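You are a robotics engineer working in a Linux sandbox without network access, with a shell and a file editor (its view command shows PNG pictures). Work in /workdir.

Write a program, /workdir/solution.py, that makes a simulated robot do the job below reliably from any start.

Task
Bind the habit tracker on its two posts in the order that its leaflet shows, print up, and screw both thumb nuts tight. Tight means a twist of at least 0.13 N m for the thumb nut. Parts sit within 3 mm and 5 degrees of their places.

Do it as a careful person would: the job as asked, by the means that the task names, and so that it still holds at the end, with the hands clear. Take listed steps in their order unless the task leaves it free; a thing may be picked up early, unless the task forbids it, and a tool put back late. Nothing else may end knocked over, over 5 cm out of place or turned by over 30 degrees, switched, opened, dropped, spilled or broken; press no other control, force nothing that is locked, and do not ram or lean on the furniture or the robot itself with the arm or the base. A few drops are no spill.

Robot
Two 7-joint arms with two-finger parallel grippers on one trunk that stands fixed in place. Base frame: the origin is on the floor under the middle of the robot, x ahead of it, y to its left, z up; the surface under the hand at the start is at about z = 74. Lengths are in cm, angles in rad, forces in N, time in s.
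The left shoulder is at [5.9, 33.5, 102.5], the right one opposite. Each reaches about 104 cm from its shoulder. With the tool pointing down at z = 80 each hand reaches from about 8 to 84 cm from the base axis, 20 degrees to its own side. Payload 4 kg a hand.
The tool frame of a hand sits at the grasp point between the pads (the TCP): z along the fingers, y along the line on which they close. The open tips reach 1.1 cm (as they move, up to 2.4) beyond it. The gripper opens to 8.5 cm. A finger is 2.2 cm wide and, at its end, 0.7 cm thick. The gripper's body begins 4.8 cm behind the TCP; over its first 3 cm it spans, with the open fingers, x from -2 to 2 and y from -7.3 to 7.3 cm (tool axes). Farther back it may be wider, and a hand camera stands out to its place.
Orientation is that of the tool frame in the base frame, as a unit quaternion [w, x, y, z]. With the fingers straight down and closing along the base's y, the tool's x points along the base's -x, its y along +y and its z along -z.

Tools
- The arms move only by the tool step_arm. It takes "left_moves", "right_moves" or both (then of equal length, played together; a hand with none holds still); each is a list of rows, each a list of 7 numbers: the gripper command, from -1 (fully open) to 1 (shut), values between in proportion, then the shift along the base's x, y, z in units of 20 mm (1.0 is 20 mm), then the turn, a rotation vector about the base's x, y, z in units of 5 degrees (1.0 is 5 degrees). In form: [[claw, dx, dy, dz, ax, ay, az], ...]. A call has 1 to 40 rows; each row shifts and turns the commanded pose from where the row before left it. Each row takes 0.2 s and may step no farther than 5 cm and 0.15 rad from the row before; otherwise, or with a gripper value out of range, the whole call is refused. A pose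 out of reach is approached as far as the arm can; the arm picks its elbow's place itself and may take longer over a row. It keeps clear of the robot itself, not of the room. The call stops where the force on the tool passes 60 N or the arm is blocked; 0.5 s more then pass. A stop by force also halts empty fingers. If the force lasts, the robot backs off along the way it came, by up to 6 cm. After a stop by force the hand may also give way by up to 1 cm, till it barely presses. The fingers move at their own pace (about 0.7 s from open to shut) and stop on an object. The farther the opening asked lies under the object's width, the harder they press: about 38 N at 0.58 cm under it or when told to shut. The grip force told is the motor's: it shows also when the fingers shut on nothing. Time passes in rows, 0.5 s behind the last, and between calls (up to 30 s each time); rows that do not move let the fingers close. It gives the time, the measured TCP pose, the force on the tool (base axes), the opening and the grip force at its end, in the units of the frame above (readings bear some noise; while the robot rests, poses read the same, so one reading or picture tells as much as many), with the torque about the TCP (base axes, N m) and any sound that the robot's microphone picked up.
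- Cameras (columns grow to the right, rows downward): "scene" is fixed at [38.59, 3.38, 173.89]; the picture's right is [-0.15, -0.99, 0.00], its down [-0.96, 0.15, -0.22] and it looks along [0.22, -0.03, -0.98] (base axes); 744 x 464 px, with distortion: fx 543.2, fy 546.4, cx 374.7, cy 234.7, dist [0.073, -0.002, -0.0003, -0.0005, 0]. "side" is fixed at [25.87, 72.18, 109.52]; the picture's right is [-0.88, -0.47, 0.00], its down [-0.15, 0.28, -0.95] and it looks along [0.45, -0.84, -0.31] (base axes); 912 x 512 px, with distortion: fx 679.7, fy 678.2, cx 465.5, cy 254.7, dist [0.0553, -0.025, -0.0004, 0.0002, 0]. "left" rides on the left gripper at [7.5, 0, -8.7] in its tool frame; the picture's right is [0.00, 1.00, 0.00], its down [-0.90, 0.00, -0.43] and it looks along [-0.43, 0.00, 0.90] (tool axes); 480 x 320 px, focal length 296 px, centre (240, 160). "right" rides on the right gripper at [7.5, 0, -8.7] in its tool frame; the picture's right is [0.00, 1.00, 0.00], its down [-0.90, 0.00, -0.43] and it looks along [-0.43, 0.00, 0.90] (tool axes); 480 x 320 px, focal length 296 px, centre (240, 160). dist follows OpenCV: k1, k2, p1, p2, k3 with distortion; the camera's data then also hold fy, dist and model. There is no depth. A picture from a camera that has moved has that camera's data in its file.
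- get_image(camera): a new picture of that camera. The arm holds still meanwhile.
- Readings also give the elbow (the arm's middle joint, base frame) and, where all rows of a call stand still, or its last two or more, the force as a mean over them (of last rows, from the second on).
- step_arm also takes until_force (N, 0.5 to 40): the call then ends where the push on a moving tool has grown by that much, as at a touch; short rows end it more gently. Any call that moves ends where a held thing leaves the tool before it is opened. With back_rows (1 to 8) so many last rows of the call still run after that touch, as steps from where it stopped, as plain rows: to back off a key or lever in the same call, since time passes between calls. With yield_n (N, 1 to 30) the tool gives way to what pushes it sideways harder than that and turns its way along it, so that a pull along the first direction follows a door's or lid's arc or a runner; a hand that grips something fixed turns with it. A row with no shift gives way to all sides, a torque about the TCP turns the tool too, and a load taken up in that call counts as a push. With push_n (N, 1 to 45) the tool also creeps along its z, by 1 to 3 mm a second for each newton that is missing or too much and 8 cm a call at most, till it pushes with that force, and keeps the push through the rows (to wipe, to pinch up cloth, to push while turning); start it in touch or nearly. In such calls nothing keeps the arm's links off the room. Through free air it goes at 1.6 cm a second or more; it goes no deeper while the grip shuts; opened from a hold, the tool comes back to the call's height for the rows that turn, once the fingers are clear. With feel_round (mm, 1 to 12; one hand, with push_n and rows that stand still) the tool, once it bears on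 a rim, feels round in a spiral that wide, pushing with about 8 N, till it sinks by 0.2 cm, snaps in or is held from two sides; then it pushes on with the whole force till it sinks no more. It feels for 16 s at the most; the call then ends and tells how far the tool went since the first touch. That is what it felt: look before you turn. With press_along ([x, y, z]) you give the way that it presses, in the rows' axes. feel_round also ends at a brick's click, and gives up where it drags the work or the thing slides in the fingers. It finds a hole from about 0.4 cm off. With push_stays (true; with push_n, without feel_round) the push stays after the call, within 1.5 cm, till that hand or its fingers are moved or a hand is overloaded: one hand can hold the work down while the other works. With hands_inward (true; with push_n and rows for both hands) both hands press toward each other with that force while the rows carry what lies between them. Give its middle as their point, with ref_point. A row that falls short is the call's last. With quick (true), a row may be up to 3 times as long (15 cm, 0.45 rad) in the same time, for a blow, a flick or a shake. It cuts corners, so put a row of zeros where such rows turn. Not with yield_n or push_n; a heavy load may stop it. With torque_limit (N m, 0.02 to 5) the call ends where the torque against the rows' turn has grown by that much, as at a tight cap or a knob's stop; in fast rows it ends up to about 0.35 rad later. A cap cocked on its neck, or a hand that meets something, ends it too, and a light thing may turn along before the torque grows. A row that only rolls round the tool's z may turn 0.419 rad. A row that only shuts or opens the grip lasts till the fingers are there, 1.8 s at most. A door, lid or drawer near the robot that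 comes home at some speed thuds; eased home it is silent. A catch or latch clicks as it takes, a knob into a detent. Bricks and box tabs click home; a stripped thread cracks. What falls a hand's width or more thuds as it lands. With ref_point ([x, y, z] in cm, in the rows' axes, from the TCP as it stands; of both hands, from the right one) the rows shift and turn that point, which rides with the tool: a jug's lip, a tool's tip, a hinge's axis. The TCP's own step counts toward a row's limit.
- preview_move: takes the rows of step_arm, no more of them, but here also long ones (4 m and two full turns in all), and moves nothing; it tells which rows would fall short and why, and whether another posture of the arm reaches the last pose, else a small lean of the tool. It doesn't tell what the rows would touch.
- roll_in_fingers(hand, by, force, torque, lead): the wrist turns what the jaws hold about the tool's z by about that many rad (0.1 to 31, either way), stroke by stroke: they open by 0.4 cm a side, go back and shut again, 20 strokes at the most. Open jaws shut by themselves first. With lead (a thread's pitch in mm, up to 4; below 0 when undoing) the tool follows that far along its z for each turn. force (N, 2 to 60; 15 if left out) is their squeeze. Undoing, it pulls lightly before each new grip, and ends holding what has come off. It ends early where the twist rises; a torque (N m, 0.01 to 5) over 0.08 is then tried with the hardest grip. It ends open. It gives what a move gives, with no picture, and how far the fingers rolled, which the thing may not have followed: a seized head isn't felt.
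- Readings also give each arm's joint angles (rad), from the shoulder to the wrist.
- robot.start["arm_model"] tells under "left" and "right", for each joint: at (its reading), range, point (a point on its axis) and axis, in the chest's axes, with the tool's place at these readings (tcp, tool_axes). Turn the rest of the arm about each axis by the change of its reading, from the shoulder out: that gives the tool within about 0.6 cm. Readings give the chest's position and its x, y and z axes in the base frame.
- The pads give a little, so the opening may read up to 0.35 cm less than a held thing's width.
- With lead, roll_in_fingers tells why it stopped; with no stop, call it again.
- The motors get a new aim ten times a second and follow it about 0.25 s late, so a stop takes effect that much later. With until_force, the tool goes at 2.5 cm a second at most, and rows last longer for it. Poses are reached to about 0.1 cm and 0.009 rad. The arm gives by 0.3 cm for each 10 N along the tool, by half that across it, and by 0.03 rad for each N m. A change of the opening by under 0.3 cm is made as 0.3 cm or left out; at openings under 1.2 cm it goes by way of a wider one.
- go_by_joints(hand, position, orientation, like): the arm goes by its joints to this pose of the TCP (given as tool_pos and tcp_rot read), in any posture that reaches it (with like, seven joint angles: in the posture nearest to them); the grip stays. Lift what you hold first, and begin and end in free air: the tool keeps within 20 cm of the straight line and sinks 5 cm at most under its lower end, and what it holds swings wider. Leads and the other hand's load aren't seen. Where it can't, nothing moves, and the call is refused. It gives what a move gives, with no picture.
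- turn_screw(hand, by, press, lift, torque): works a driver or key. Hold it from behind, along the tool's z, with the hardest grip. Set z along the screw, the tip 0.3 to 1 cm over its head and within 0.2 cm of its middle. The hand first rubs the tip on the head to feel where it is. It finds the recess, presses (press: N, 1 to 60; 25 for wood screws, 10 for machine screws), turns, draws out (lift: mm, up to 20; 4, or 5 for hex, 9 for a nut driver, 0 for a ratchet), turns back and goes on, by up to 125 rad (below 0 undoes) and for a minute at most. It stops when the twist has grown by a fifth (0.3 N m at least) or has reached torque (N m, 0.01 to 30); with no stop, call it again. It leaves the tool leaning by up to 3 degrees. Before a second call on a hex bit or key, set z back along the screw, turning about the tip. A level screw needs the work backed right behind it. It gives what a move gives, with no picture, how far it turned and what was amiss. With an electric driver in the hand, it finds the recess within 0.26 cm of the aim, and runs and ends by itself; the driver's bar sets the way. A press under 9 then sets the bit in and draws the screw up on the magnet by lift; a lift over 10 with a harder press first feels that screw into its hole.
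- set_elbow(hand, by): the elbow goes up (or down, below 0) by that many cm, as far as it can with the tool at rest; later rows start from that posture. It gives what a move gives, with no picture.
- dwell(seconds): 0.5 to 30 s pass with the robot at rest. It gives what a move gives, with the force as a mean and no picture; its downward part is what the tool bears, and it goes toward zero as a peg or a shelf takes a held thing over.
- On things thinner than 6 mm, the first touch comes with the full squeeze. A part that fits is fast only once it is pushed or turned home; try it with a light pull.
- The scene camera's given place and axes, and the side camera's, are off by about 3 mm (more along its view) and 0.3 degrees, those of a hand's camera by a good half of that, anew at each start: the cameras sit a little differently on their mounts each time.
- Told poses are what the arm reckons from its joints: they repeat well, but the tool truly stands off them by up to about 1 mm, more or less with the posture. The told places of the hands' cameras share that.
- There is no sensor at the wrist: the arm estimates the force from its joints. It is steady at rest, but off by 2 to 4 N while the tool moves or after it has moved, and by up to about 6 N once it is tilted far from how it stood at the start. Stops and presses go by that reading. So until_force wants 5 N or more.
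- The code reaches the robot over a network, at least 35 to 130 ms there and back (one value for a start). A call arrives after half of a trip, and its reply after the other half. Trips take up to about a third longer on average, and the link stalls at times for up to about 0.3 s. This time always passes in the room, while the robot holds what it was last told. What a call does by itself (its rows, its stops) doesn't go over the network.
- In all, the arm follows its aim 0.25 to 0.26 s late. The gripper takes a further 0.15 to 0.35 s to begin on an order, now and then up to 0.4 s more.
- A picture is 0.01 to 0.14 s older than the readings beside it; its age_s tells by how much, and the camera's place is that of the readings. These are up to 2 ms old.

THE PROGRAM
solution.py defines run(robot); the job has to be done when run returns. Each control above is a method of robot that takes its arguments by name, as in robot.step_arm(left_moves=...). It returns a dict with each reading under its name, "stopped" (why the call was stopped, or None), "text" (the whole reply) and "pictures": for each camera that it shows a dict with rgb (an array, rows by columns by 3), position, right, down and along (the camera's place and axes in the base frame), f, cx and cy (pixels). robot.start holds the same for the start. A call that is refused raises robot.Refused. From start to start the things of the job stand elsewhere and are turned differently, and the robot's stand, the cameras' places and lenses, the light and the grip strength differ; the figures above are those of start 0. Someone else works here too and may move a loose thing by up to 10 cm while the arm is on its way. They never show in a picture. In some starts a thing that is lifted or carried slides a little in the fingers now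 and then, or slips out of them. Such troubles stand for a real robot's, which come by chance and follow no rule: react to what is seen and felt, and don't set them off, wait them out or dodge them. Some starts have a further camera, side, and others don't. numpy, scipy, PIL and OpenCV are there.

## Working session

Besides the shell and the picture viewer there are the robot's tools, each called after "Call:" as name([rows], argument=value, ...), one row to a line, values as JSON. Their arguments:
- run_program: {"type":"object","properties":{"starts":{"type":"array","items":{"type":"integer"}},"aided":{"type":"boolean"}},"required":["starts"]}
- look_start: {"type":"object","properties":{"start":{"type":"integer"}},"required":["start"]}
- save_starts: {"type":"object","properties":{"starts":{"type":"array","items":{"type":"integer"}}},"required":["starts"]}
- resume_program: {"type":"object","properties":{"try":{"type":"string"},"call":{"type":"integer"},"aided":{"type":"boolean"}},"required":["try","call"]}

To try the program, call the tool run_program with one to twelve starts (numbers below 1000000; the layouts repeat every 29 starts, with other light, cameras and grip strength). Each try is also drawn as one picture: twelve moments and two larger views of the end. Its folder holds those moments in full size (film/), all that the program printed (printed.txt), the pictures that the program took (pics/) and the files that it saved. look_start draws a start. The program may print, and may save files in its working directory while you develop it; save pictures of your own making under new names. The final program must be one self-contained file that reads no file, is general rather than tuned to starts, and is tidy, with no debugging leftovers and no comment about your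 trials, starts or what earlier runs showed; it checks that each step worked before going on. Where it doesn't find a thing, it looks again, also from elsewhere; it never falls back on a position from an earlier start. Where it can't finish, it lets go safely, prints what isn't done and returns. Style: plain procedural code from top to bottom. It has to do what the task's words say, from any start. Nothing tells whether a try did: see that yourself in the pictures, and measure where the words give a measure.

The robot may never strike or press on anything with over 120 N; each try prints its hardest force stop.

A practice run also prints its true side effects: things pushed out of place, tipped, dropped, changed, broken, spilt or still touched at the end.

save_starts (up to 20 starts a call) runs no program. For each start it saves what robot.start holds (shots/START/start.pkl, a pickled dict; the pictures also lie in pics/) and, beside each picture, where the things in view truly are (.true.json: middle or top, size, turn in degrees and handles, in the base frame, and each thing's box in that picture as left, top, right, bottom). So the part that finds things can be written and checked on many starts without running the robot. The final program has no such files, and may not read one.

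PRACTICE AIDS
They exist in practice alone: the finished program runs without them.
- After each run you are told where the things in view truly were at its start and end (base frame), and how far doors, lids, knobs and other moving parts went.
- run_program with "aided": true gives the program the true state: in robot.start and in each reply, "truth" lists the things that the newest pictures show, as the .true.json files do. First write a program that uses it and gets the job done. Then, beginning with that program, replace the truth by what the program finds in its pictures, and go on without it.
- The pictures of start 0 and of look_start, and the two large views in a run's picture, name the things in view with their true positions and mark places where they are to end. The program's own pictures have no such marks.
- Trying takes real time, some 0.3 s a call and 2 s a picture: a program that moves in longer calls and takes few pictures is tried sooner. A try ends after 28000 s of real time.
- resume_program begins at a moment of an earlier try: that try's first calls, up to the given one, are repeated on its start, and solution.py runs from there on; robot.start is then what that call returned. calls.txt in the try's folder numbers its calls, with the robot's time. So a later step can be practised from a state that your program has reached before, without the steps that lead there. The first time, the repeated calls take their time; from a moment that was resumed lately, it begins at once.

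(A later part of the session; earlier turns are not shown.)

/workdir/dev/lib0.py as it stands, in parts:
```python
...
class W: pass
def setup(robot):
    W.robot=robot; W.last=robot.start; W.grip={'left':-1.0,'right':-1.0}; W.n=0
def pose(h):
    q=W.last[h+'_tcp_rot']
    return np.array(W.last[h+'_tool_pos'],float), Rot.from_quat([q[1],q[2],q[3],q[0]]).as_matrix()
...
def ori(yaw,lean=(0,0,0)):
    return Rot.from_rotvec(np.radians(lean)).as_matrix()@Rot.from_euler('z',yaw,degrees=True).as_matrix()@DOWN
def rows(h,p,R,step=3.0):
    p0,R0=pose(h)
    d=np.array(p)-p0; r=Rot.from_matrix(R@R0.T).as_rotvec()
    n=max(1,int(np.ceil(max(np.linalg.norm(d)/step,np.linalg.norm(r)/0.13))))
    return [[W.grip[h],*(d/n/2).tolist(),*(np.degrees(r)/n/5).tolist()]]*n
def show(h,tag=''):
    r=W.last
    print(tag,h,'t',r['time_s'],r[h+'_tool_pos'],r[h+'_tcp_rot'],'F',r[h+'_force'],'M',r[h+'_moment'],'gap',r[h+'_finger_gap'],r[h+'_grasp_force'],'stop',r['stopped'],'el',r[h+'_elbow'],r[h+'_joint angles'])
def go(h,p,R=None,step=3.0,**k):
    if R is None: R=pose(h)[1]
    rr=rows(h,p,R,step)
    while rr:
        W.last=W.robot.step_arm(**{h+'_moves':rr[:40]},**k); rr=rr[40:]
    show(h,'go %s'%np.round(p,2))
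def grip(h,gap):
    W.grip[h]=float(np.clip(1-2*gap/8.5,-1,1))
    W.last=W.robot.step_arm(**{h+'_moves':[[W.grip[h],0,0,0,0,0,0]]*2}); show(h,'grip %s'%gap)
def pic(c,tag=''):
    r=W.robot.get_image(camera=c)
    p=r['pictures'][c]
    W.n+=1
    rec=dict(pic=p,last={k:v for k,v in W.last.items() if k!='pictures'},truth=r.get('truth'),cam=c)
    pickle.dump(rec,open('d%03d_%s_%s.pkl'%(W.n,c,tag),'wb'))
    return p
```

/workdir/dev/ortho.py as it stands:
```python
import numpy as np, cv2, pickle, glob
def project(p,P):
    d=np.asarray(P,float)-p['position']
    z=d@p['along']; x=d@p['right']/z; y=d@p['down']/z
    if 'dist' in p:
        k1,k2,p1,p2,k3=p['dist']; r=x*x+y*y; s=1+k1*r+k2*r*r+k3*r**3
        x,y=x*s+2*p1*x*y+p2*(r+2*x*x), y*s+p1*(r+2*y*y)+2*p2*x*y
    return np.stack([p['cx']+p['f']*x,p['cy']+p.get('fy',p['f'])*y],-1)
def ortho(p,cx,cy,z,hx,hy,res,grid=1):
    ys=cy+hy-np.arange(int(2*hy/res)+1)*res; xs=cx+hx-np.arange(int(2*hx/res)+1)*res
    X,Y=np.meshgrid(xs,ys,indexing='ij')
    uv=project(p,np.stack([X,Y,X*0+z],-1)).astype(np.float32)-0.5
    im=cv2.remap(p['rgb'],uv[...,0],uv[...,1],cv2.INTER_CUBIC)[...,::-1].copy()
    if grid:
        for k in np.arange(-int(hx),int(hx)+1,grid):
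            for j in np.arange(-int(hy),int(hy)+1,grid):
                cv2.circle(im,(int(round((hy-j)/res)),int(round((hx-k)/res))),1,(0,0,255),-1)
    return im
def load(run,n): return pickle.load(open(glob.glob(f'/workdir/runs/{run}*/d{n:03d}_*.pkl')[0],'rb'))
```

```bash
cd /workdir; sed -i "s/,'el',r\[h+'_elbow'\],r\[h+'_joint angles'\])/)/" dev/lib0.py; grep -E "^touch" runs/006_start0/printed.txt | sed 's/ el .*//' | cut -c1-170; grep -E "^(insert|grip 5.55)" runs/006_start0/printed.txt | sed 's/ el .*//; s/M \[[^]]*\]//' | cut -c1-200; ls runs/006_start0/*.pkl | sed 's/.*\///' | tr '\n' ' ' | cut -c1-700
```

```text
touch right t 10.5 [57.02, -12.91, 75.84] [0.0, 0.706, 0.708, 0.0] F [0.3, -3.0, 1.0] M [0.39, 0.1, 0.05] gap 8.53 0.0 stop stopped in row 14 (right hand): the force on t
touch right t 16.6 [57.07, -12.99, 76.25] [-0.001, 0.705, 0.709, -0.002] F [0.3, -1.2, 1.8] M [0.17, 0.13, -0.13] gap 7.52 0.4 stop stopped in row 12 (right hand): the fo
touch right t 22.9 [57.06, -13.01, 76.51] [0.0, 0.707, 0.708, 0.0] F [-0.2, -0.4, 0.5] M [0.07, 0.1, 0.0] gap 6.64 0.8 stop stopped in row 11 (right hand): the force on t
touch right t 28.3 [57.0, -12.96, 76.71] [0.0, 0.707, 0.707, 0.0] F [0.5, -1.8, 1.0] M [0.08, 0.39, 0.12] gap 5.84 0.4 stop stopped in row 10 (right hand): the force on t
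touch right t 33.5 [57.01, -13.02, 77.03] [-0.001, 0.707, 0.707, -0.001] F [-0.1, -1.5, 0.6] M [0.05, 0.12, -0.03] gap 4.0 0.0 stop stopped in row 8 (right hand): the for
touch right t 38.5 [57.05, -13.01, 77.17] [-0.001, 0.707, 0.708, -0.001] F [0.6, -2.2, 1.9] M [0.21, 0.12, -0.06] gap 2.6 0.1 stop stopped in row 7 (right hand): the forc
touch right t 43.4 [57.04, -12.99, 77.21] [-0.001, 0.706, 0.708, -0.001] F [1.0, -1.4, 1.8] M [0.11, 0.44, 0.0] gap 1.8 0.0 stop stopped in row 7 (right hand): the force 
touch right t 48.5 [57.06, -12.99, 77.17] [-0.001, 0.706, 0.708, -0.001] F [0.6, -3.4, -1.5] M [0.41, 0.38, -0.01] gap 0.0 29.0 stop stopped in row 8 (right hand): the fo
grip 5.55 left t 58.7 [67.8, 19.29, 77.49] [-0.121, -0.696, 0.696, -0.126] F [0.6, -0.2, 2.2]  gap 5.8 17.4 stop None
insert left t 65.2 [67.88, -1.75, 77.32] [0.124, 0.697, -0.695, 0.125] F [1.0, -0.2, 0.9]  gap 5.8 17.4 stop None
grip 5.55 right t 77.2 [58.91, -23.47, 77.36] [0.002, 0.707, 0.708, -0.003] F [-0.1, -1.7, 0.0]  gap 5.8 17.6 stop None
insert right t 83.5 [67.89, -2.4, 77.77] [0.0, 0.71, 0.705, 0.001] F [0.9, -1.1, -0.7]  gap 5.8 17.7 stop None
grip 5.55 left t 94.3 [50.23, 19.29, 77.35] [-0.122, -0.694, 0.699, -0.123] F [-0.4, 1.0, 2.0]  gap 5.8 17.1 stop None
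insert left t 100.6 [67.78, -1.84, 80.27] [0.125, 0.697, -0.696, 0.124] F [-1.2, 1.3, 2.0]  gap 5.8 17.2 stop stopped in row 7 (left hand): the force on the tool changed by as much as was asked; the c
grip 5.55 right t 112.5 [76.59, -23.3, 77.4] [-0.001, 0.709, 0.705, 0.002] F [0.6, -1.5, 0.0]  gap 5.8 17.5 stop None
insert right t 118.5 [67.97, -2.35, 78.73] [-0.001, 0.707, 0.708, 0.002] F [0.2, -2.1, -0.1]  gap 5.8 17.0 stop None
grip 5.55 left t 131.9 [76.52, 19.17, 77.35] [0.123, 0.696, -0.696, 0.125] F [1.0, 0.9, 1.3]  gap 5.8 17.7 stop None
insert left t 137.9 [67.92, -1.73, 78.97] [-0.123, -0.696, 0.696, -0.123] F [0.5, 0.9, 3.6]  gap 5.8 17.4 stop None
grip 5.55 right t 148.7 [50.22, -23.41, 77.32] [0.001, 0.709, 0.705, -0.002] F [0.7, -1.1, 1.6]  gap 5.8 17.9 stop None
insert right t 154.7 [67.97, -2.36, 79.53] [0.001, 0.71, 0.705, 0.003] F [0.4, -1.6, -0.1]  gap 5.8 17.6 stop None
grip 5.55 left t 165.6 [59.0, 19.23, 77.4] [0.123, 0.699, -0.693, 0.123] F [0.7, 0.7, 1.9]  gap 5.8 17.3 stop None
insert left t 171.4 [67.86, -1.68, 79.74] [-0.121, -0.696, 0.697, -0.124] F [1.1, -0.4, 2.9]  gap 5.8 17.3 stop None
grip 5.55 right t 182.9 [67.75, -23.36, 77.41] [-0.003, 0.71, 0.705, 0.002] F [1.5, 0.5, -0.3]  gap 5.8 17.4 stop None
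insert right t 190.9 [67.87, -2.48, 80.21] [0.002, 0.706, 0.708, -0.001] F [1.7, -2.0, 0.4]  gap 5.55 0.2 stop None
grip 5.55 right t 202.8 [50.87, -2.45, 77.35] [-0.001, 0.71, 0.705, -0.001] F [0.9, -1.6, 0.1]  gap 5.8 17.5 stop None
insert right t 207.6 [67.97, -2.22, 80.48] [0.003, 0.709, 0.705, 0.003] F [1.2, -2.0, 0.2]  gap 5.52 0.0 stop None
insert right t 223.7 [69.92, -2.39, 81.28] [0.003, 0.706, 0.708, 0.002] F [-0.5, -2.3, -0.5]  gap 1.59 17.8 stop None
d001_right_gap8.5.pkl d002_right_gap7.5.pkl d003_right_gap6.6.pkl d004_right_gap5.8.pkl d005_right_gap4.pkl d006_right_gap2.6.pkl d007_right_gap1.8.pkl d008_right_gap0.pkl d009_left_pre.pkl d010_left_down.pkl d011_left_grip.pkl d012_left_lift.pkl d013_left_over.pkl d014_side_over.pkl d015_left_in.pkl d016_side_in.pkl d017_left_open.pkl d018_left_after.pkl d019_right_pre.pkl d020_right_down.pkl d021_right_grip.pkl d022_right_lift.pkl d023_right_over.pkl d024_side_over.pkl d025_right_in.pkl d026_side_in.pkl d027_right_open.pkl d028_right_after.pkl d029_left_pre.pkl d030_left_down.pkl d031_left_grip.pkl d032_left_lift.pkl d033_left_over.pkl d034_side_over.pkl d035_left_in.pkl d036_side_in.pkl d
```

```bash
cd /workdir; cat > dev/show.py <<'E'
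import sys,pickle,glob,cv2,numpy as np
from ortho import *
run=sys.argv[1]; cols=int(sys.argv[2]); sc=float(sys.argv[3])
ims=[]
for n in sys.argv[4:]:
    f=glob.glob(f'/workdir/runs/{run}*/d{int(n):03d}_*.pkl')[0]; r=pickle.load(open(f,'rb')); p=r['pic']
    im=p['rgb'][...,::-1].copy()
    if r['cam']=='side':
        u,v=project(p,[67.9,-2.4,79]).astype(int); im=im[v-53:v+53,u-80:u+80]
    im=cv2.resize(im,(int(480*sc),int(320*sc)),interpolation=cv2.INTER_CUBIC)
    cv2.putText(im,f.split('/')[-1][:-4],(5,18),0,0.55,(0,0,255),2); ims.append(im)
while len(ims)%cols: ims.append(ims[0]*0)
cv2.imwrite('/workdir/dev/m.png',np.vstack([np.hstack(ims[i:i+cols]) for i in range(0,len(ims),cols)]))
E
cd dev; python3 show.py 006 3 1.05 11 13 15 21 23 25 31 33 35 81 82 83 91 92 103; python3 - <<'E'
from ortho import *
for n,name in ((31,'orange page block'),(32,'orange page block'),(33,'orange page block'),(35,'orange page block'),(81,'green tab card'),(82,'green tab card'),(83,'green tab card'),(91,'starry front cover'),(92,'starry front cover')):
    r=load('006',n); t=r['truth']; t=t['things'] if isinstance(t,dict) else t
    print(n,r['last'][r['cam']+'_tool_pos'],r['last'][r['cam']+'_finger_gap'],[(x['centre'],x['yaw'],x['tilt']) for x in t if x['name']==name],r['last']['stopped'])
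E
grep -n -A4 "grip 5.55 right t 182.9\|grip 5.55 right t 202.8" ../runs/006_start0/printed.txt | sed 's/ el .*//; s/M \[[^]]*\]//' | cut -c1-250
```

```text
31 [50.23, 19.29, 77.35] 5.8 [([50.2, 18.6, 75.9], -90.0, 0)] None
32 [50.17, 19.29, 83.02] 5.8 [([50.2, 18.6, 81.6], -90.0, 0)] None
33 [67.78, -1.75, 82.3] 5.8 [([67.8, -2.4, 80.1], -90.0, 3)] None
35 [67.78, -1.84, 80.27] 5.8 [([67.8, -2.5, 78.1], -90.0, 0)] stopped in row 7 (left hand): the force on the tool changed by as much as was asked; the commanded pose now lies on the row's line, as far along as the tool got
81 [67.75, -23.36, 77.41] 5.8 [([67.8, -23.9, 75.7], -90.0, 0)] None
82 [67.78, -23.42, 82.82] 5.8 [([67.8, -23.9, 81.1], -90.0, 0)] None
83 [67.88, -12.37, 82.55] 5.55 [([67.4, -16.8, 76.6], -91.0, 12)] stopped in row 5 (right hand): the held thing left the tool; the commanded pose is now the measured one
91 [50.87, -2.45, 77.35] 5.8 [([50.9, -2.4, 75.8], -90.0, 0)] None
92 [50.93, -2.36, 82.95] 5.52 [([50.9, -2.2, 75.7], -90.0, 0)] stopped in row 4 (right hand): the held thing left the tool; the commanded pose is now the measured one
109:grip 5.55 right t 182.9 [67.75, -23.36, 77.41] [-0.003, 0.71, 0.705, 0.002] F [1.5, 0.5, -0.3]  gap 5.8 17.4 stop None
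110-go [ 67.8  -23.4   82.85] right t 184.3 [67.78, -23.42, 82.82] [0.001, 0.707, 0.708, 0.0] F [-0.1, -0.9, -0.2]  gap 5.8 18.2 stop None
111-go [67.9  -2.4  82.35] right t 185.9 [67.88, -12.37, 82.55] [0.002, 0.707, 0.707, -0.002] F [0.0, -0.8, 0.6]  gap 5.55 0.0 stop stopped in row 5 (right hand): the held thing left the tool; the commanded pose is now the measured one
112-insert right t 190.9 [67.87, -2.48, 80.21] [0.002, 0.706, 0.708, -0.001] F [1.7, -2.0, 0.4]  gap 5.55 0.2 stop None
113-grip 6.8 right t 192.6 [67.84, -2.48, 80.21] [-0.001, 0.706, 0.708, 0.002] F [1.3, -2.1, -0.1]  gap 6.84 0.0 stop None
--
119:grip 5.55 right t 202.8 [50.87, -2.45, 77.35] [-0.001, 0.71, 0.705, -0.001] F [0.9, -1.6, 0.1]  gap 5.8 17.5 stop None
120-go [50.9  -2.4  82.85] right t 204.2 [50.93, -2.36, 82.95] [-0.001, 0.706, 0.708, 0.001] F [1.0, -2.7, -1.4]  gap 5.52 0.1 stop stopped in row 4 (right hand): the held thing left the tool; the commanded pose is now the measured one
121-go [67.9  -2.4  82.35] right t 206.1 [67.87, -2.52, 82.37] [-0.002, 0.706, 0.708, -0.001] F [0.3, -2.4, -0.3]  gap 5.52 0.1 stop None
122-insert right t 207.6 [67.97, -2.22, 80.48] [0.003, 0.709, 0.705, 0.003] F [1.2, -2.0, 0.2]  gap 5.52 0.0 stop None
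123-grip 6.8 right t 209.2 [67.95, -2.36, 80.44] [0.003, 0.709, 0.705, 0.002] F [1.0, -2.1, 0.0]  gap 6.84 0.2 stop None
```

View /workdir/dev/m.png

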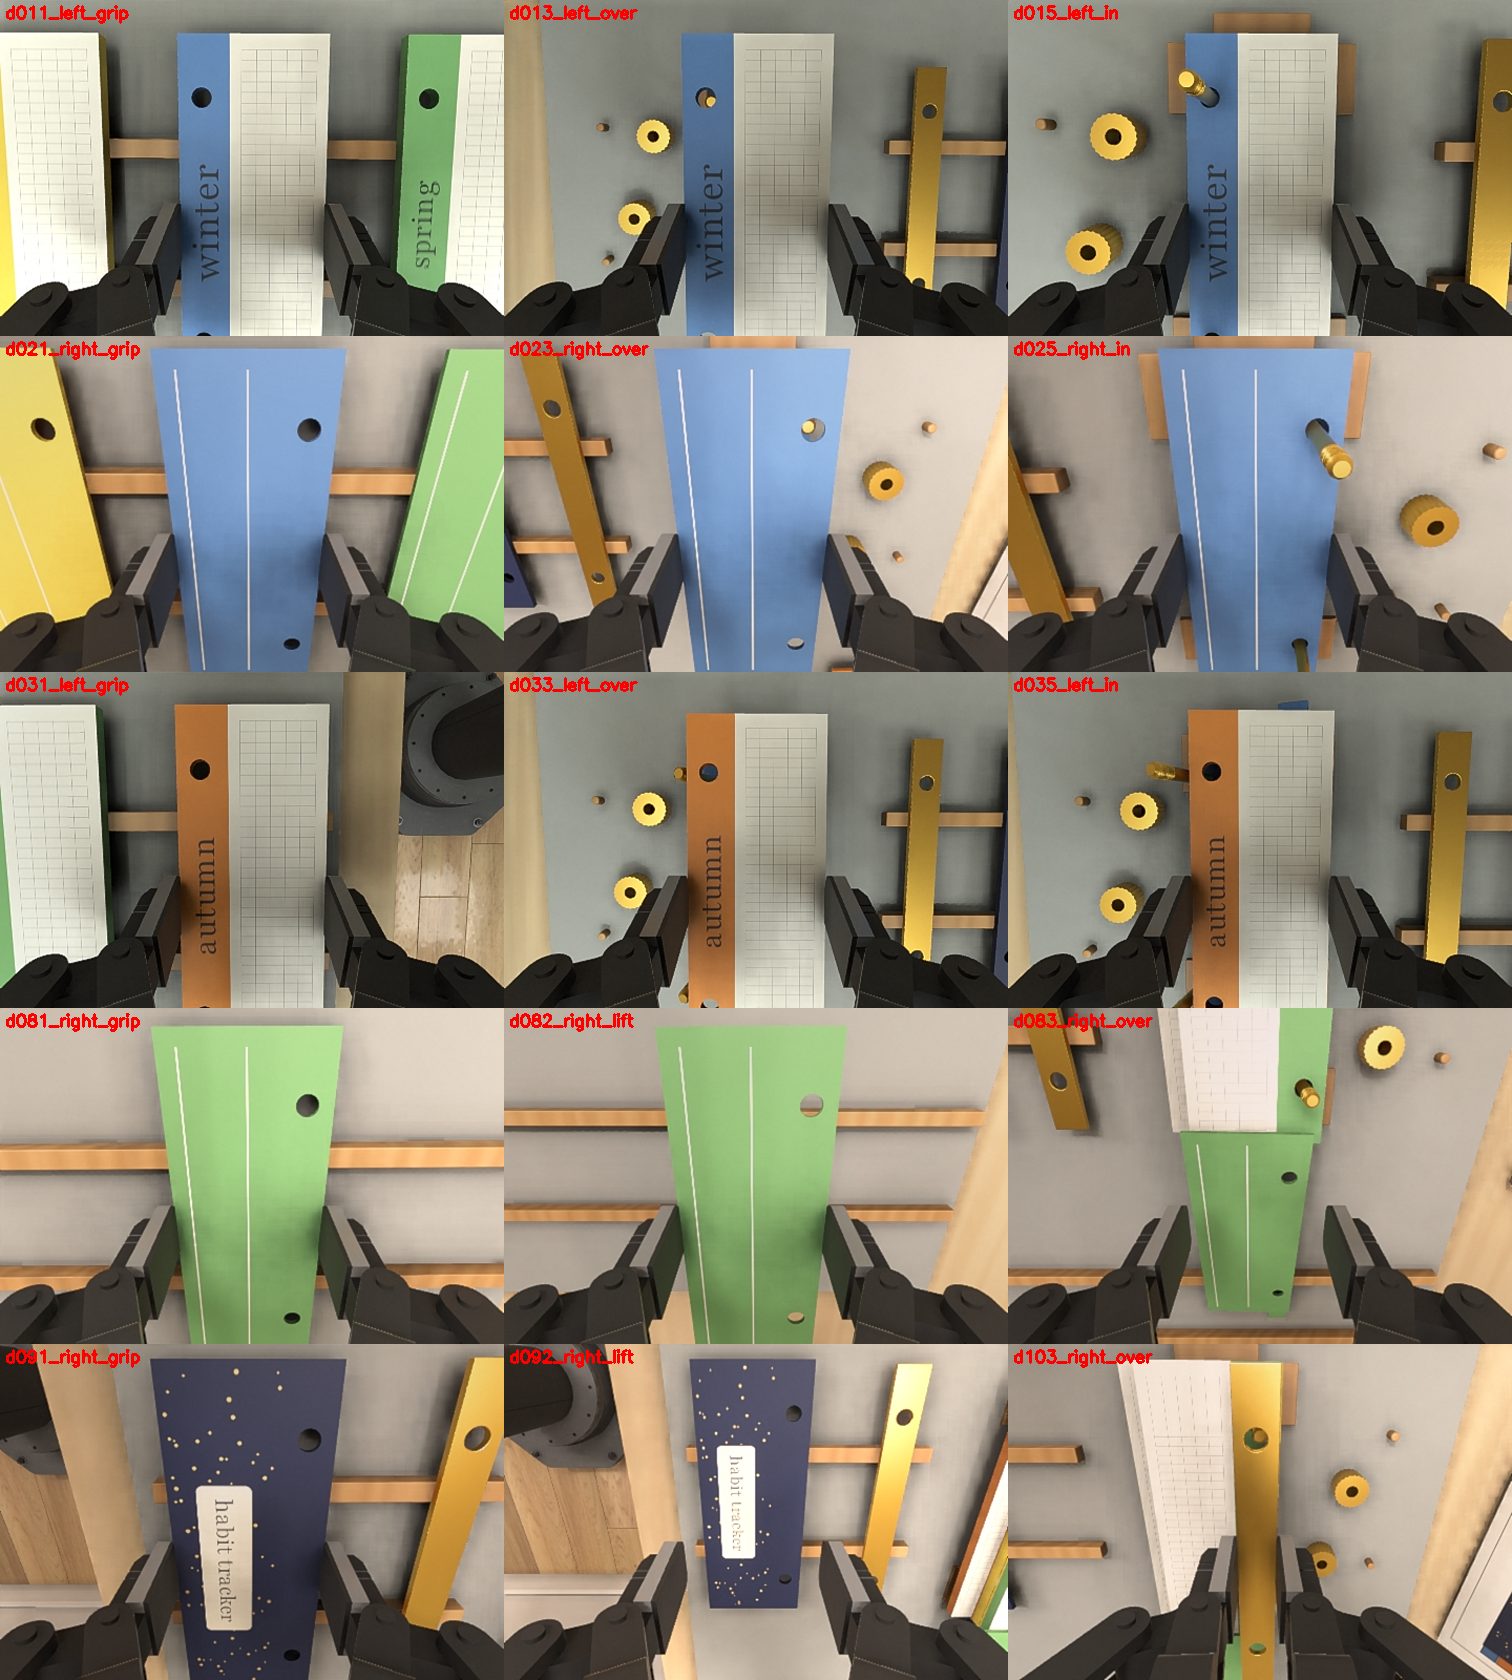

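```bash
cd /workdir; cat > dev/e5.py <<'E'
def things(t): return t['things'] if isinstance(t,dict) else t
def tr(h,name,tag):
    r=W.robot.get_image(camera=h); x=[x for x in things(r['truth']) if x['name']==name]
    p,R=pose(h)
    W.n+=1; pickle.dump(dict(pic=r['pictures'][h],last={k:v for k,v in W.last.items() if k!='pictures'},truth=r.get('truth'),cam=h,name=name),open('d%03d_%s_%s.pkl'%(W.n,h,tag),'wb'))
    print('T',name,tag,W.last['time_s'],[(np.round(np.array(y['centre'])-p,1).tolist(),y['yaw'],y['tilt']) for y in x],W.last[h+'_finger_gap'],W.last[h+'_grasp_force'],(W.last['stopped'] or '')[:60])
def show(*a): pass
def run(robot):
    setup(robot)
    T={x['name']:np.array(x['centre']) for x in things(robot.start['truth'])}
    B=T['binding project board']; S=B+[4.5,0,0]
    W.last=robot.set_elbow(hand='right',by=5)
    RR=ori(-90); RL=ori(90,(-15,0,0))
    go('right',[55,-18,95],ori(-45))
    go('right',[55,-22,88],RR)
    def do(h,R,name,c,top,th,stack,width=5.8,dx=0):
        c=np.array(c)+B[:2]-[63.4,-2.4]
        grip(h,width+1.4)
        a=R[:,2]
        tip=1.98 if width>3 else 2.45
        g=np.array([c[0],c[1],top-th-(0.65 if h=='right' else 0.38)])-a*tip
        go(h,g+[0,0,5],R); tr(h,name,'pre'); go(h,g,R,1.5)
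        grip(h,width-0.8); tr(h,name,'grip')
        go(h,g+[0,0,6.5],R,1.5); tr(h,name,'lift')
        t=np.array([S[0]+dx,S[1],0])-np.array([c[0],c[1],top-th])+g
        go(h,t+[0,0,81.6],R); tr(h,name,'over')
        go(h,t+[0,0,80.3],R); tr(h,name,'near')
        rr=rows(h,t+[0,0,stack+0.8],R,0.5)
        W.last=robot.step_arm(**{h+'_moves':rr},until_force=8); tr(h,name,'in')
        grip(h,width+1.0)
        go(h,t+[0,0,83],R,1.5); tr(h,name,'after')
        go(h,[S[0]-10,S[1]+(22 if h=='left' else -18),86],R)
    z=75.1
    for col,bx,tx in (('blue',67.8,59),('orange',50.2,76.6),('yellow',76.6,50.2),('green',59,67.8)):
        do('left',RL,col+' page block',(bx,18.6),76.2,0.6,z); z+=0.6
        do('right',RR,col+' tab card',(tx,-23.4),75.8,0.2,z); z+=0.2
    do('right',RR,'starry front cover',(50.9,-2.4),75.9,0.3,z); z+=0.3
    do('right',RR,'spine bar',(58.4,-2.4),75.9,0.3,z,1.6,2.0); z+=0.3
    pic('scene','end')
E
cat dev/lib0.py dev/e5.py > solution.py
```

```text
(no output)
```

Call:
run_program(starts=[0,4], aided=true)

```text
start 0: the program ran to its end; ended at 186 s after 184 calls; force stops 0; side effects: none; picture: runs/007_start0/film.png
truly, at the start (base frame, cm): blue page block middle [67.8, 18.6, 75.9], turned -90.0 degrees; blue tab card middle [59.0, -23.8, 75.7], turned -90.0 degrees; orange page block middle [50.2, 18.6, 75.9], turned -90.0 degrees; orange tab card middle [76.6, -23.8, 75.7], turned -90.0 degrees; yellow page block middle [76.6, 18.6, 75.9], turned -90.0 degrees; yellow tab card middle [50.2, -23.8, 75.7], turned -90.0 degrees; green page block middle [59.0, 18.6, 75.9], turned -90.0 degrees; green tab card middle [67.8, -23.8, 75.7], turned -90.0 degrees; starry front cover middle [50.9, -2.4,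 75.7], turned -90.0 degrees; spine bar middle [58.4, -2.4, 75.7], turned -90.0 degrees; thumb nut middle [74.9, -1.2, 75.4], turned 89.0 degrees; thumb nut middle [73.7, -5.9, 75.4], turned -80.0 degrees; binding project board middle [63.4, -2.4, 74.8], turned -90.0 degrees; tracker back cover middle [67.9, -2.4, 77.3], turned -90.0 degrees
truly, at the end (base frame, cm): blue page block middle [68.0, -2.4, 75.4], turned -90.0 degrees; blue tab card middle [67.9, -2.8, 75.8], turned -90.0 degrees; orange page block middle [67.8, -2.4, 76.2], turned -90.0 degrees; orange tab card middle [67.8, -2.9, 76.6], turned -90.0 degrees; yellow page block middle [67.9, -2.4, 76.9], turned -90.0 degrees; yellow tab card middle [67.9, -2.9, 77.3], turned -90.0 degrees; green page block middle [67.9, -2.5, 77.7], turned -90.0 degrees; green tab card middle [67.9, -2.8, 78.1], turned -90.0 degrees; starry front cover middle [68.0, -2.4, 78.4], turned -90.0 degrees; spine bar middle [70.0, -2.5, 78.7], turned -90.0 degrees; thumb nut middle [74.9, -1.2, 75.4], turned 89.0 degrees; thumb nut middle [73.7, -5.9, 75.4], turned -80.0 degrees; binding project board middle [63.4, -2.4, 74.8], turned -90.0 degrees; tracker back cover middle [67.9, -2.4, 77.3], turned -90.0 degrees; binding leaflet middle [94.7, 6.3, 87.3], turned -95.0 degrees; painting cloth middle [86.1, 45.7, 76.0], its own corners [[84.3, 45.4, 74.1], [80.2, 37.6, 74.7], [90.6, 42.7, 74.1], [95.6, 56.3, 75.8]], 29% lying open
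.0, -0.5, -7.5], -90.0, 0)] 6.8 0.1 
T yellow tab card pre 102.2 [([-0.0, -0.4, -6.3], -90.0, 0)] 7.24 0.1 
T yellow tab card grip 105.6 [([0.0, -0.5, -1.2], -90.0, 0)] 5.8 36.8 
T yellow tab card lift 107.2 [([0.0, -0.4, -1.2], -90.0, 1)] 5.8 36.9 
T yellow tab card over 110.1 [([0.0, -0.4, -1.2], -90.0, 0)] 5.8 37.1 
T yellow tab card near 111.1 [([-0.0, -0.5, -1.2], -90.0, 0)] 5.8 37.4 
T yellow tab card in 112.8 [([0.0, -0.5, -1.2], -90.0, 0)] 5.8 36.8 
T yellow tab card after 115.6 [([0.0, -0.5, -6.9], -90.0, 0)] 6.84 0.1 
T green page block pre 119.8 [([-0.1, -0.5, -6.2], -90.0, 0)] 7.21 0.1 
T green page block grip 123.1 [([-0.0, -0.6, -1.3], -90.0, 0)] 5.8 37.6 
T green page block lift 124.7 [([0.0, -0.6, -1.3], -90.0, 0)] 5.8 37.2 
T green page block over 127.8 [([0.0, -0.6, -1.4], -90.0, 0)] 5.8 37.6 
T green page block near 129.4 [([0.0, -0.6, -1.3], -90.0, 0)] 5.8 37.1 
T green page block in 130.8 [([-0.0, -0.6, -1.4], -90.0, 0)] 5.8 37.6 
T green page block after 133.6 [([0.0, -0.6, -6.8], -90.0, 0)] 6.8 0.0 
T green tab card pre 138.7 [([-0.0, -0.4, -6.2], -90.0, 0)] 7.24 0.1 
T green tab card grip 142.0 [([0.0, -0.4, -1.3], -90.0, 0)] 5.8 36.9 
T green tab card lift 143.6 [([0.1, -0.5, -1.3], -90.0, 0)] 5.8 36.8 
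T green tab card over 145.9 [([-0.0, -0.4, -1.3], -90.0, 0)] 5.8 36.6 
T green tab card near 146.7 [([-0.0, -0.4, -1.2], -90.0, 0)] 5.8 36.8 
T green tab card in 148.2 [([0.0, -0.4, -1.4], -90.0, 0)] 5.8 36.8 
T green tab card after 150.8 [([0.0, -0.4, -6.2], -90.0, 0)] 6.84 0.0 
T starry front cover pre 155.8 [([-0.0, -0.0, -6.2], -90.0, 0)] 7.24 0.1 
T starry front cover grip 159.1 [([0.0, 0.1, -1.3], -90.0, 0)] 5.8 36.9 
T starry front cover lift 160.7 [([0.0, 0.0, -1.3], -90.0, 0)] 5.8 37.0 
T starry front cover over 162.5 [([0.0, 0.1, -1.2], -90.0, 0)] 5.8 36.7 
T starry front cover near 163.5 [([0.0, 0.0, -1.2], -90.0, 0)] 5.8 36.9 
T starry front cover in 164.8 [([0.1, 0.0, -1.2], -90.0, 0)] 5.8 37.1 
T starry front cover after 167.6 [([0.1, -0.0, -5.9], -90.0, 0)] 6.84 0.1 
T spine bar pre 173.1 [([-0.0, -0.0, -6.6], -90.0, 0)] 2.96 0.1 
T spine bar grip 176.1 [([-0.0, -0.0, -1.8], -90.0, 0)] 1.59 28.5 
T spine bar lift 178.0 [([0.1, -0.0, -1.7], -90.0, 0)] 1.59 28.8 
T spine bar over 179.5 [([-0.0, 0.1, -1.7], -90.0, 0)] 1.59 28.8 
T spine bar near 180.4 [([0.0, -0.1, -1.8], -90.0, 0)] 1.59 29.0 
T spine bar in 181.4 [([0.0, -0.0, -1.8], -90.0, 0)] 1.59 28.6 
T spine bar after 184.0 [([0.1, -0.1, -6.1], -90.0, 0)] 2.6 0.0

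start 4: the program ran to its end; ended at 198 s after 184 calls; force stops 0; side effects: none; picture: runs/007_start4/film.png
truly, at the start (base frame, cm): blue page block middle [62.8, 18.6, 75.9], turned -90.0 degrees; blue tab card middle [54.0, -23.8, 75.7], turned -90.0 degrees; orange page block middle [45.2, 18.6, 75.9], turned -90.0 degrees; orange tab card middle [71.6, -23.8, 75.7], turned -90.0 degrees; yellow page block middle [71.6, 18.6, 75.9], turned -90.0 degrees; yellow tab card middle [45.2, -23.8, 75.7], turned -90.0 degrees; green page block middle [54.0, 18.6, 75.9], turned -90.0 degrees; green tab card middle [62.8, -23.8, 75.7], turned -90.0 degrees; starry front cover middle [45.9, -2.4, 75.7], turned -90.0 degrees; spine bar middle [53.4, -2.4, 75.7], turned -90.0 degrees; thumb nut middle [68.3, 4.1, 75.4], turned 121.0 degrees; thumb nut middle [81.0, -26.8, 74.6], turned -104.0 degrees; binding project board middle [58.4, -2.4, 74.8], turned -90.0 degrees; tracker back cover middle [62.9, -2.4, 77.3], turned -90.0 degrees
truly, at the end (base frame, cm): blue page block middle [63.0, -2.3, 75.4], turned -90.0 degrees; blue tab card middle [62.9, -2.9, 75.8], turned -90.0 degrees; orange page block middle [63.0, -2.3, 76.2], turned -90.0 degrees; orange tab card middle [62.9, -2.9, 76.6], turned -90.0 degrees; yellow page block middle [63.0, -2.4, 76.9], turned -90.0 degrees; yellow tab card middle [62.9, -2.9, 77.3], turned -90.0 degrees; green page block middle [63.0, -2.3, 77.7], turned -90.0 degrees; green tab card middle [62.9, -2.7, 78.1], turned -90.0 degrees; starry front cover middle [62.8, -2.3, 78.4], turned -90.0 degrees; spine bar middle [64.9, -2.4, 78.7], turned -90.0 degrees; thumb nut middle [68.3, 4.1, 75.4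], turned 121.0 degrees; thumb nut middle [81.0, -26.8, 74.6], turned -104.0 degrees; binding project board middle [58.4, -2.4, 74.8], turned -90.0 degrees; tracker back cover middle [62.9, -2.3, 77.3], turned -90.0 degrees; painting cloth middle [81.1, 45.7, 76.0], its own corners [[79.3, 45.4, 74.1], [75.2, 37.6, 74.7], [85.6, 42.7, 74.1], [90.5, 56.3, 75.8]], 29% lying open; binding leaflet middle [89.6, -0.5, 87.3], turned -90.0 degrees
8 [([0.1, -0.7, -7.5], -90.0, 0)] 6.8 0.2 
T yellow tab card pre 110.2 [([0.0, -0.4, -6.2], -90.0, 0)] 7.28 0.1 
T yellow tab card grip 113.4 [([0.0, -0.4, -1.3], -90.0, 0)] 5.8 26.1 
T yellow tab card lift 115.2 [([-0.0, -0.4, -1.3], -90.0, 0)] 5.8 25.2 
T yellow tab card over 118.1 [([-0.0, -0.4, -1.3], -90.0, 0)] 5.8 25.4 
T yellow tab card near 119.1 [([-0.0, -0.4, -1.3], -90.0, 0)] 5.8 25.8 
T yellow tab card in 120.9 [([0.0, -0.5, -1.2], -90.0, 0)] 5.8 25.5 
T yellow tab card after 123.9 [([-0.0, -0.5, -6.9], -90.0, 0)] 6.88 0.1 
T green page block pre 128.7 [([-0.1, -0.5, -6.2], -90.0, 0)] 7.2 0.0 
T green page block grip 132.1 [([0.0, -0.5, -1.3], -90.0, 0)] 5.8 29.1 
T green page block lift 133.9 [([0.1, -0.5, -1.3], -90.0, 1)] 5.8 28.6 
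T green page block over 136.3 [([0.0, -0.5, -1.3], -90.0, 0)] 5.8 28.9 
T green page block near 137.3 [([0.0, -0.5, -1.4], -90.0, 0)] 5.8 29.3 
T green page block in 139.1 [([0.1, -0.5, -1.3], -90.0, 0)] 5.8 29.1 
T green page block after 142.1 [([0.1, -0.4, -6.7], -90.0, 0)] 6.8 0.1 
T green tab card pre 147.0 [([-0.1, -0.4, -6.2], -90.0, 0)] 7.28 0.1 
T green tab card grip 150.0 [([-0.0, -0.3, -1.3], -90.0, 0)] 5.8 25.0 
T green tab card lift 151.8 [([-0.0, -0.3, -1.2], -90.0, 1)] 5.8 25.2 
T green tab card over 154.0 [([0.0, -0.3, -1.2], -90.0, 0)] 5.8 25.7 
T green tab card near 155.1 [([0.0, -0.4, -1.3], -91.0, 0)] 5.8 25.9 
T green tab card in 156.5 [([0.0, -0.4, -1.3], -90.0, 0)] 5.8 25.0 
T green tab card after 159.3 [([-0.0, -0.3, -6.2], -90.0, 0)] 6.88 0.1 
T starry front cover pre 165.1 [([-0.1, -0.0, -6.2], -90.0, 0)] 7.28 0.0 
T starry front cover grip 168.1 [([-0.1, 0.0, -1.2], -90.0, 0)] 5.8 26.0 
T starry front cover lift 169.9 [([-0.1, 0.1, -1.2], -90.0, 1)] 5.8 25.9 
T starry front cover over 172.1 [([0.0, -0.0, -1.2], -90.0, 0)] 5.8 26.1 
T starry front cover near 173.0 [([0.0, 0.1, -1.3], -90.0, 0)] 5.8 25.9 
T starry front cover in 174.4 [([-0.1, 0.0, -1.2], -90.0, 0)] 5.8 26.4 
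T starry front cover after 177.2 [([-0.2, 0.2, -6.0], -90.0, 0)] 6.88 0.0 
T spine bar pre 183.2 [([0.0, 0.0, -6.8], -90.0, 0)] 2.95 0.1 
T spine bar grip 186.8 [([-0.1, 0.0, -1.5], -90.0, 0)] 1.6 25.9 
T spine bar lift 188.6 [([0.0, 0.1, -1.6], -90.0, 1)] 1.6 26.0 
T spine bar over 190.3 [([-0.0, 0.1, -1.6], -90.0, 0)] 1.6 26.0 
T spine bar near 191.3 [([0.0, 0.0, -1.6], -90.0, 0)] 1.6 25.8 
T spine bar in 192.5 [([-0.0, 0.1, -1.5], -90.0, 0)] 1.6 25.2 
T spine bar after 195.4 [([0.0, -0.0, -6.1], -90.0, 0)] 2.6 0.0
```

```bash
cd /workdir; for r in 007_start0 007_start4; do grep -E " (grip|near) " runs/$r/printed.txt | awk '{$1="";print}' | sed 's/page block//; s/tab card/t/' | cut -c1-80 | paste - - | cut -c1-170; done; tail -3 runs/007_start0/calls.txt
cat > dev/e6.py <<'E'
import sys
def things(t): return t['things'] if isinstance(t,dict) else t
def tr(h,tag):
    r=W.robot.get_image(camera=h); x=[x for x in things(r['truth']) if x['name'] in('thumb nut',)]
    W.n+=1; pickle.dump(dict(pic=r['pictures'][h],last={k:v for k,v in W.last.items() if k!='pictures'},truth=r.get('truth'),cam=h),open('d%03d_%s_%s.pkl'%(W.n,h,tag),'wb'))
    print('T',tag,[(y['centre'],y['yaw'],y['tilt']) for y in x])
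def run(robot):
    sys.stdout=open('log.txt','w',buffering=1)
    setup(robot)
    h='right'
    R=ori(-60)
    grip(h,3.4)
    n=np.array([73.7,-5.9,0])
    go(h,[66,-14,84],R)
    go(h,[71,-5.9,84],R); tr(h,'look')
    R=ori(0)
    go(h,[71,-6.5,83],R); tr(h,'look')
    go(h,n+[0,0,81],R); go(h,n+[0,0,77.5],R,1); tr(h,'down')
    grip(h,1.0); tr(h,'grip')
    go(h,n+[0,0,81],R,1.5); go(h,[72.5,-6.5,83],R,1.5)
    P=np.array([69.9,-7.4,0])
    go(h,P+[0,0,83],R); go(h,P+[0,0,83],R); tr(h,'over'); pic('side')
    W.last=robot.step_arm(right_moves=[[W.grip[h],0,0,-0.1,0,0,0]]*10,until_force=5); show(h,'touch'); tr(h,'touch'); pic('side')
    W.last=robot.step_arm(right_moves=[[W.grip[h],0,0,0,0,0,0]]*3,push_n=8,feel_round=2); show(h,'feel'); print(W.last['text'].split('time_s')[0]); tr(h,'felt'); pic('side')
    for i in range(4):
        W.last=robot.roll_in_fingers(hand=h,by=20,force=20,torque=0.2,lead=0.8); show(h,'roll'); print(W.last['text'].split('time_s')[0], [(k,v) for k,v in W.last.items() if not k.startswith(('left','right','text','chest','pictures','truth'))]); tr(h,'rolled'); pic('side')
    print(W.last['text'])
E
cat dev/lib0.py dev/e6.py > solution.py
```

```text
 blue  grip 14.0 [([-0.1, -0.6, -1.2], -90.0, 0)] 5.8 37.3	 blue  near 18.5 [([-0.0, -0.6, -1.2], -90.0, 0)] 5.8 37.1
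 blue t grip 32.2 [([-0.0, -0.5, -1.3], -90.0, 0)] 5.8 36.8	 blue t near 36.9 [([-0.0, -0.5, -1.2], -90.0, 1)] 5.8 36.9
 orange  grip 50.2 [([-0.0, -0.6, -1.2], -90.0, 0)] 5.8 37.1	 orange  near 55.5 [([0.0, -0.6, -1.2], -90.0, 1)] 5.8 37.3
 orange t grip 69.6 [([-0.0, -0.4, -1.3], -90.0, 0)] 5.8 37.2	 orange t near 74.3 [([0.0, -0.4, -1.3], -90.0, 0)] 5.8 37.3
 yellow  grip 87.9 [([-0.0, -0.5, -1.3], -90.0, 0)] 5.8 37.3	 yellow  near 92.7 [([-0.0, -0.5, -1.2], -90.0, 0)] 5.8 37.2
 yellow t grip 105.6 [([0.0, -0.5, -1.2], -90.0, 0)] 5.8 36.8	 yellow t near 111.1 [([-0.0, -0.5, -1.2], -90.0, 0)] 5.8 37.4
 green  grip 123.1 [([-0.0, -0.6, -1.3], -90.0, 0)] 5.8 37.6	 green  near 129.4 [([0.0, -0.6, -1.3], -90.0, 0)] 5.8 37.1
 green t grip 142.0 [([0.0, -0.4, -1.3], -90.0, 0)] 5.8 36.9	 green t near 146.7 [([-0.0, -0.4, -1.2], -90.0, 0)] 5.8 36.8
 starry front cover grip 159.1 [([0.0, 0.1, -1.3], -90.0, 0)] 5.8 36.9	 starry front cover near 163.5 [([0.0, 0.0, -1.2], -90.0, 0)] 5.8 36.9
 spine bar grip 176.1 [([-0.0, -0.0, -1.8], -90.0, 0)] 1.59 28.5	 spine bar near 180.4 [([0.0, -0.1, -1.8], -90.0, 0)] 1.59 29.0
 blue  grip 13.8 [([0.0, -0.5, -1.3], -90.0, 0)] 5.8 29.5	 blue  near 19.5 [([0.1, -0.5, -1.3], -90.0, 1)] 5.8 29.5
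 blue t grip 34.4 [([-0.0, -0.4, -1.3], -90.0, 0)] 5.8 25.6	 blue t near 39.6 [([-0.0, -0.4, -1.3], -90.0, 0)] 5.8 25.5
 orange  grip 53.1 [([0.1, -0.4, -1.3], -90.0, 0)] 5.8 29.2	 orange  near 59.1 [([0.0, -0.4, -1.4], -90.0, 0)] 5.8 29.1
 orange t grip 73.9 [([0.0, -0.4, -1.2], -90.0, 0)] 5.8 25.3	 orange t near 79.1 [([-0.1, -0.4, -1.2], -90.0, 0)] 5.8 25.9
 yellow  grip 92.9 [([0.1, -0.5, -1.3], -90.0, 0)] 5.8 29.4	 yellow  near 99.8 [([0.1, -0.5, -1.4], -90.0, 1)] 5.8 29.4
 yellow t grip 113.4 [([0.0, -0.4, -1.3], -90.0, 0)] 5.8 26.1	 yellow t near 119.1 [([-0.0, -0.4, -1.3], -90.0, 0)] 5.8 25.8
 green  grip 132.1 [([0.0, -0.5, -1.3], -90.0, 0)] 5.8 29.1	 green  near 137.3 [([0.0, -0.5, -1.4], -90.0, 0)] 5.8 29.3
 green t grip 150.0 [([-0.0, -0.3, -1.3], -90.0, 0)] 5.8 25.0	 green t near 155.1 [([0.0, -0.4, -1.3], -91.0, 0)] 5.8 25.9
 starry front cover grip 168.1 [([-0.1, 0.0, -1.2], -90.0, 0)] 5.8 26.0	 starry front cover near 173.0 [([0.0, 0.1, -1.3], -90.0, 0)] 5.8 25.9
 spine bar grip 186.8 [([-0.1, 0.0, -1.5], -90.0, 0)] 1.6 25.9	 spine bar near 191.3 [([0.0, 0.0, -1.6], -90.0, 0)] 1.6 25.8
182 184.1 s get_image
183 186.3 s step_arm
184 186.4 s get_image
```

Call:
resume_program(try="007_start0", call=183, aided=true)

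```text
start 0: the program ran to its end; ended at 404 s after 35 calls; force stops 0; side effects: none; picture: runs/008_start0/film.png
truly, at the start (base frame, cm): blue page block middle [67.8, 18.6, 75.9], turned -90.0 degrees; blue tab card middle [59.0, -23.8, 75.7], turned -90.0 degrees; orange page block middle [50.2, 18.6, 75.9], turned -90.0 degrees; orange tab card middle [76.6, -23.8, 75.7], turned -90.0 degrees; yellow page block middle [76.6, 18.6, 75.9], turned -90.0 degrees; yellow tab card middle [50.2, -23.8, 75.7], turned -90.0 degrees; green page block middle [59.0, 18.6, 75.9], turned -90.0 degrees; green tab card middle [67.8, -23.8, 75.7], turned -90.0 degrees; starry front cover middle [50.9, -2.4, 75.7], turned -90.0 degrees; spine bar middle [58.4, -2.4, 75.7], turned -90.0 degrees; thumb nut middle [74.9, -1.2, 75.4], turned 89.0 degrees; thumb nut middle [73.7, -5.9, 75.4], turned -80.0 degrees; binding project board middle [63.4, -2.4, 74.8], turned -90.0 degrees; tracker back cover middle [67.9, -2.4, 77.3], turned -90.0 degrees
truly, at the end (base frame, cm): blue page block middle [67.9, -2.4, 75.4], turned -91.0 degrees; blue tab card middle [67.8, -2.8, 75.8], turned -90.0 degrees; orange page block middle [67.8, -2.4, 76.2], turned -91.0 degrees; orange tab card middle [67.8, -2.9, 76.6], turned -91.0 degrees; yellow page block middle [67.9, -2.4, 77.0], turned -91.0 degrees; yellow tab card middle [67.9, -2.9, 77.4], turned -91.0 degrees; green page block middle [67.9, -2.5, 77.8], turned -90.0 degrees; green tab card middle [67.8, -2.8, 78.2], turned -91.0 degrees; starry front cover middle [67.9, -2.3, 78.4], turned -91.0 degrees; spine bar middle [69.9, -2.3, 78.7], turned -91.0 degrees; thumb nut middle [74.9, -1.2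, 75.4], turned 89.0 degrees; thumb nut middle [69.9, -7.4, 79.5], turned -87.0 degrees; tracker back cover middle [67.9, -2.4, 77.3], turned -90.0 degrees; binding project board middle [63.4, -2.4, 74.8], turned -90.0 degrees; binding leaflet middle [94.7, 6.3, 87.3], turned -95.0 degrees; painting cloth middle [86.1, 45.7, 76.0], its own corners [[84.3, 45.4, 74.1], [80.2, 37.6, 74.7], [90.6, 42.7, 74.1], [95.6, 56.3, 75.8]], 29% lying open
```

```bash
cd /workdir; sed 's/ el .*//' runs/008_start0/log.txt | cut -c1-420 | grep -v "^left_\|^chest\|^go"; cd dev; python3 show.py 008 3 1.05 2 3 4 5 6 7 9 11 12
```

```text
grip 3.4 right t 187.5 [57.79, -20.4, 86.01] [-0.001, 0.709, 0.705, 0.004] F [1.4, -0.8, 0.4] M [0.2, 0.46, -0.02] gap 3.4 0.0 stop None
T look [([74.9, -1.2, 75.4], 89.0, 0), ([73.7, -5.9, 75.4], -80.0, 0)]
T look [([74.9, -1.2, 75.4], 89.0, 0), ([73.7, -5.9, 75.4], -80.0, 0)]
T down [([74.9, -1.2, 75.4], 89.0, 0), ([73.7, -5.9, 75.4], -80.0, 0)]
grip 1.0 right t 197.1 [73.6, -5.9, 77.3] [0.0, -0.004, 1.0, 0.0] F [1.7, -1.4, 0.5] M [0.3, 0.46, -0.12] gap 1.8 27.7 stop None
T grip [([74.9, -1.2, 75.4], 89.0, 0), ([73.7, -5.9, 75.4], -80.0, 0)]
T over [([74.9, -1.2, 75.4], 89.0, 0), ([70.0, -7.4, 81.0], -81.0, 0)]
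touch right t 203.4 [69.95, -7.42, 81.97] [-0.001, 0.0, 1.0, 0.0] F [0.1, -2.3, -0.3] M [0.35, 0.16, -0.12] gap 1.76 27.0 stop stopped in row 8 (right hand): the force on the tool changed by as much as was asked; the commanded pose now lies on the row's line, as far along as the tool got
T touch [([74.9, -1.2, 75.4], 89.0, 0), ([70.0, -7.4, 80.1], -75.0, 0)]
feel right t 220.8 [69.97, -7.36, 81.78] [0.001, 0.01, 1.0, 0.0] F [-1.4, 1.0, 7.9] M [0.24, 0.25, 0.04] gap 1.76 26.0 stop None

T felt [([74.9, -1.2, 75.4], 89.0, 0), ([70.0, -7.4, 80.0], -74.0, 0)]
roll right t 285.3 [69.93, -7.48, 81.48] [0.004, -0.423, 0.906, 0.006] F [1.0, -2.1, 0.2] M [0.43, 0.45, -0.06] gap 2.76 0.1 stop None
 [('stopped', None), ('time_s', 285.3), ('fingers rolled', 17.977), ('strokes', 6)]
T rolled [([74.9, -1.2, 75.4], 89.0, 0), ([70.0, -7.5, 79.8], -21.0, 0)]
roll right t 357.1 [69.96, -7.48, 81.33] [0.004, -0.255, 0.967, 0.002] F [0.8, -2.4, -0.7] M [0.28, 0.33, 0.03] gap 2.76 0.1 stop None
 [('stopped', None), ('time_s', 357.1), ('fingers rolled', 16.057), ('strokes', 6)]
T rolled [([74.9, -1.2, 75.4], 89.0, 0), ([70.0, -7.5, 79.5], 138.0, 0)]
roll right t 392.3 [69.93, -7.5, 81.32] [-0.004, 0.996, -0.091, 0.009] F [1.0, -2.7, 0.8] M [0.31, 0.33, -0.04] gap 2.68 0.0 stop the twist at the wrist rose to the torque asked for
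 [('stopped', 'the twist at the wrist rose to the torque asked for'), ('time_s', 392.3), ('fingers rolled', 3.368), ('strokes', 4)]
T rolled [([74.9, -1.2, 75.4], 89.0, 0), ([69.9, -7.4, 79.5], -83.0, 0)]
roll right t 404.1 [69.92, -7.5, 81.31] [0.0, 0.99, -0.143, 0.01] F [0.0, -1.8, -0.1] M [0.34, 0.1, -0.25] gap 2.68 0.2 stop the twist at the wrist rose to the torque asked for
 [('stopped', 'the twist at the wrist rose to the torque asked for'), ('time_s', 404.1), ('fingers rolled', 0.035), ('strokes', 2)]
T rolled [([74.9, -1.2, 75.4], 89.0, 0), ([69.9, -7.4, 79.5], -87.0, 0)]
time_s: 404.1
right_tool_pos: [69.92, -7.5, 81.31]
right_tcp_rot: [0.0, 0.99, -0.143, 0.01]
right_force: [0.0, -1.8, -0.1]
right_mean force: [0.07, -1.99, -0.06]
right_moment: [0.34, 0.1, -0.25]
right_finger_gap: 2.68
right_grasp_force: 0.2
right_joint angles: [0.403, 1.126, 0.07, 0.712, -0.054, 1.288, -0.648]
right_elbow: [41.19, -18.6, 120.5]
fingers rolled: 0.035
strokes: 2
stopped: the twist at the wrist rose to the torque asked for
```

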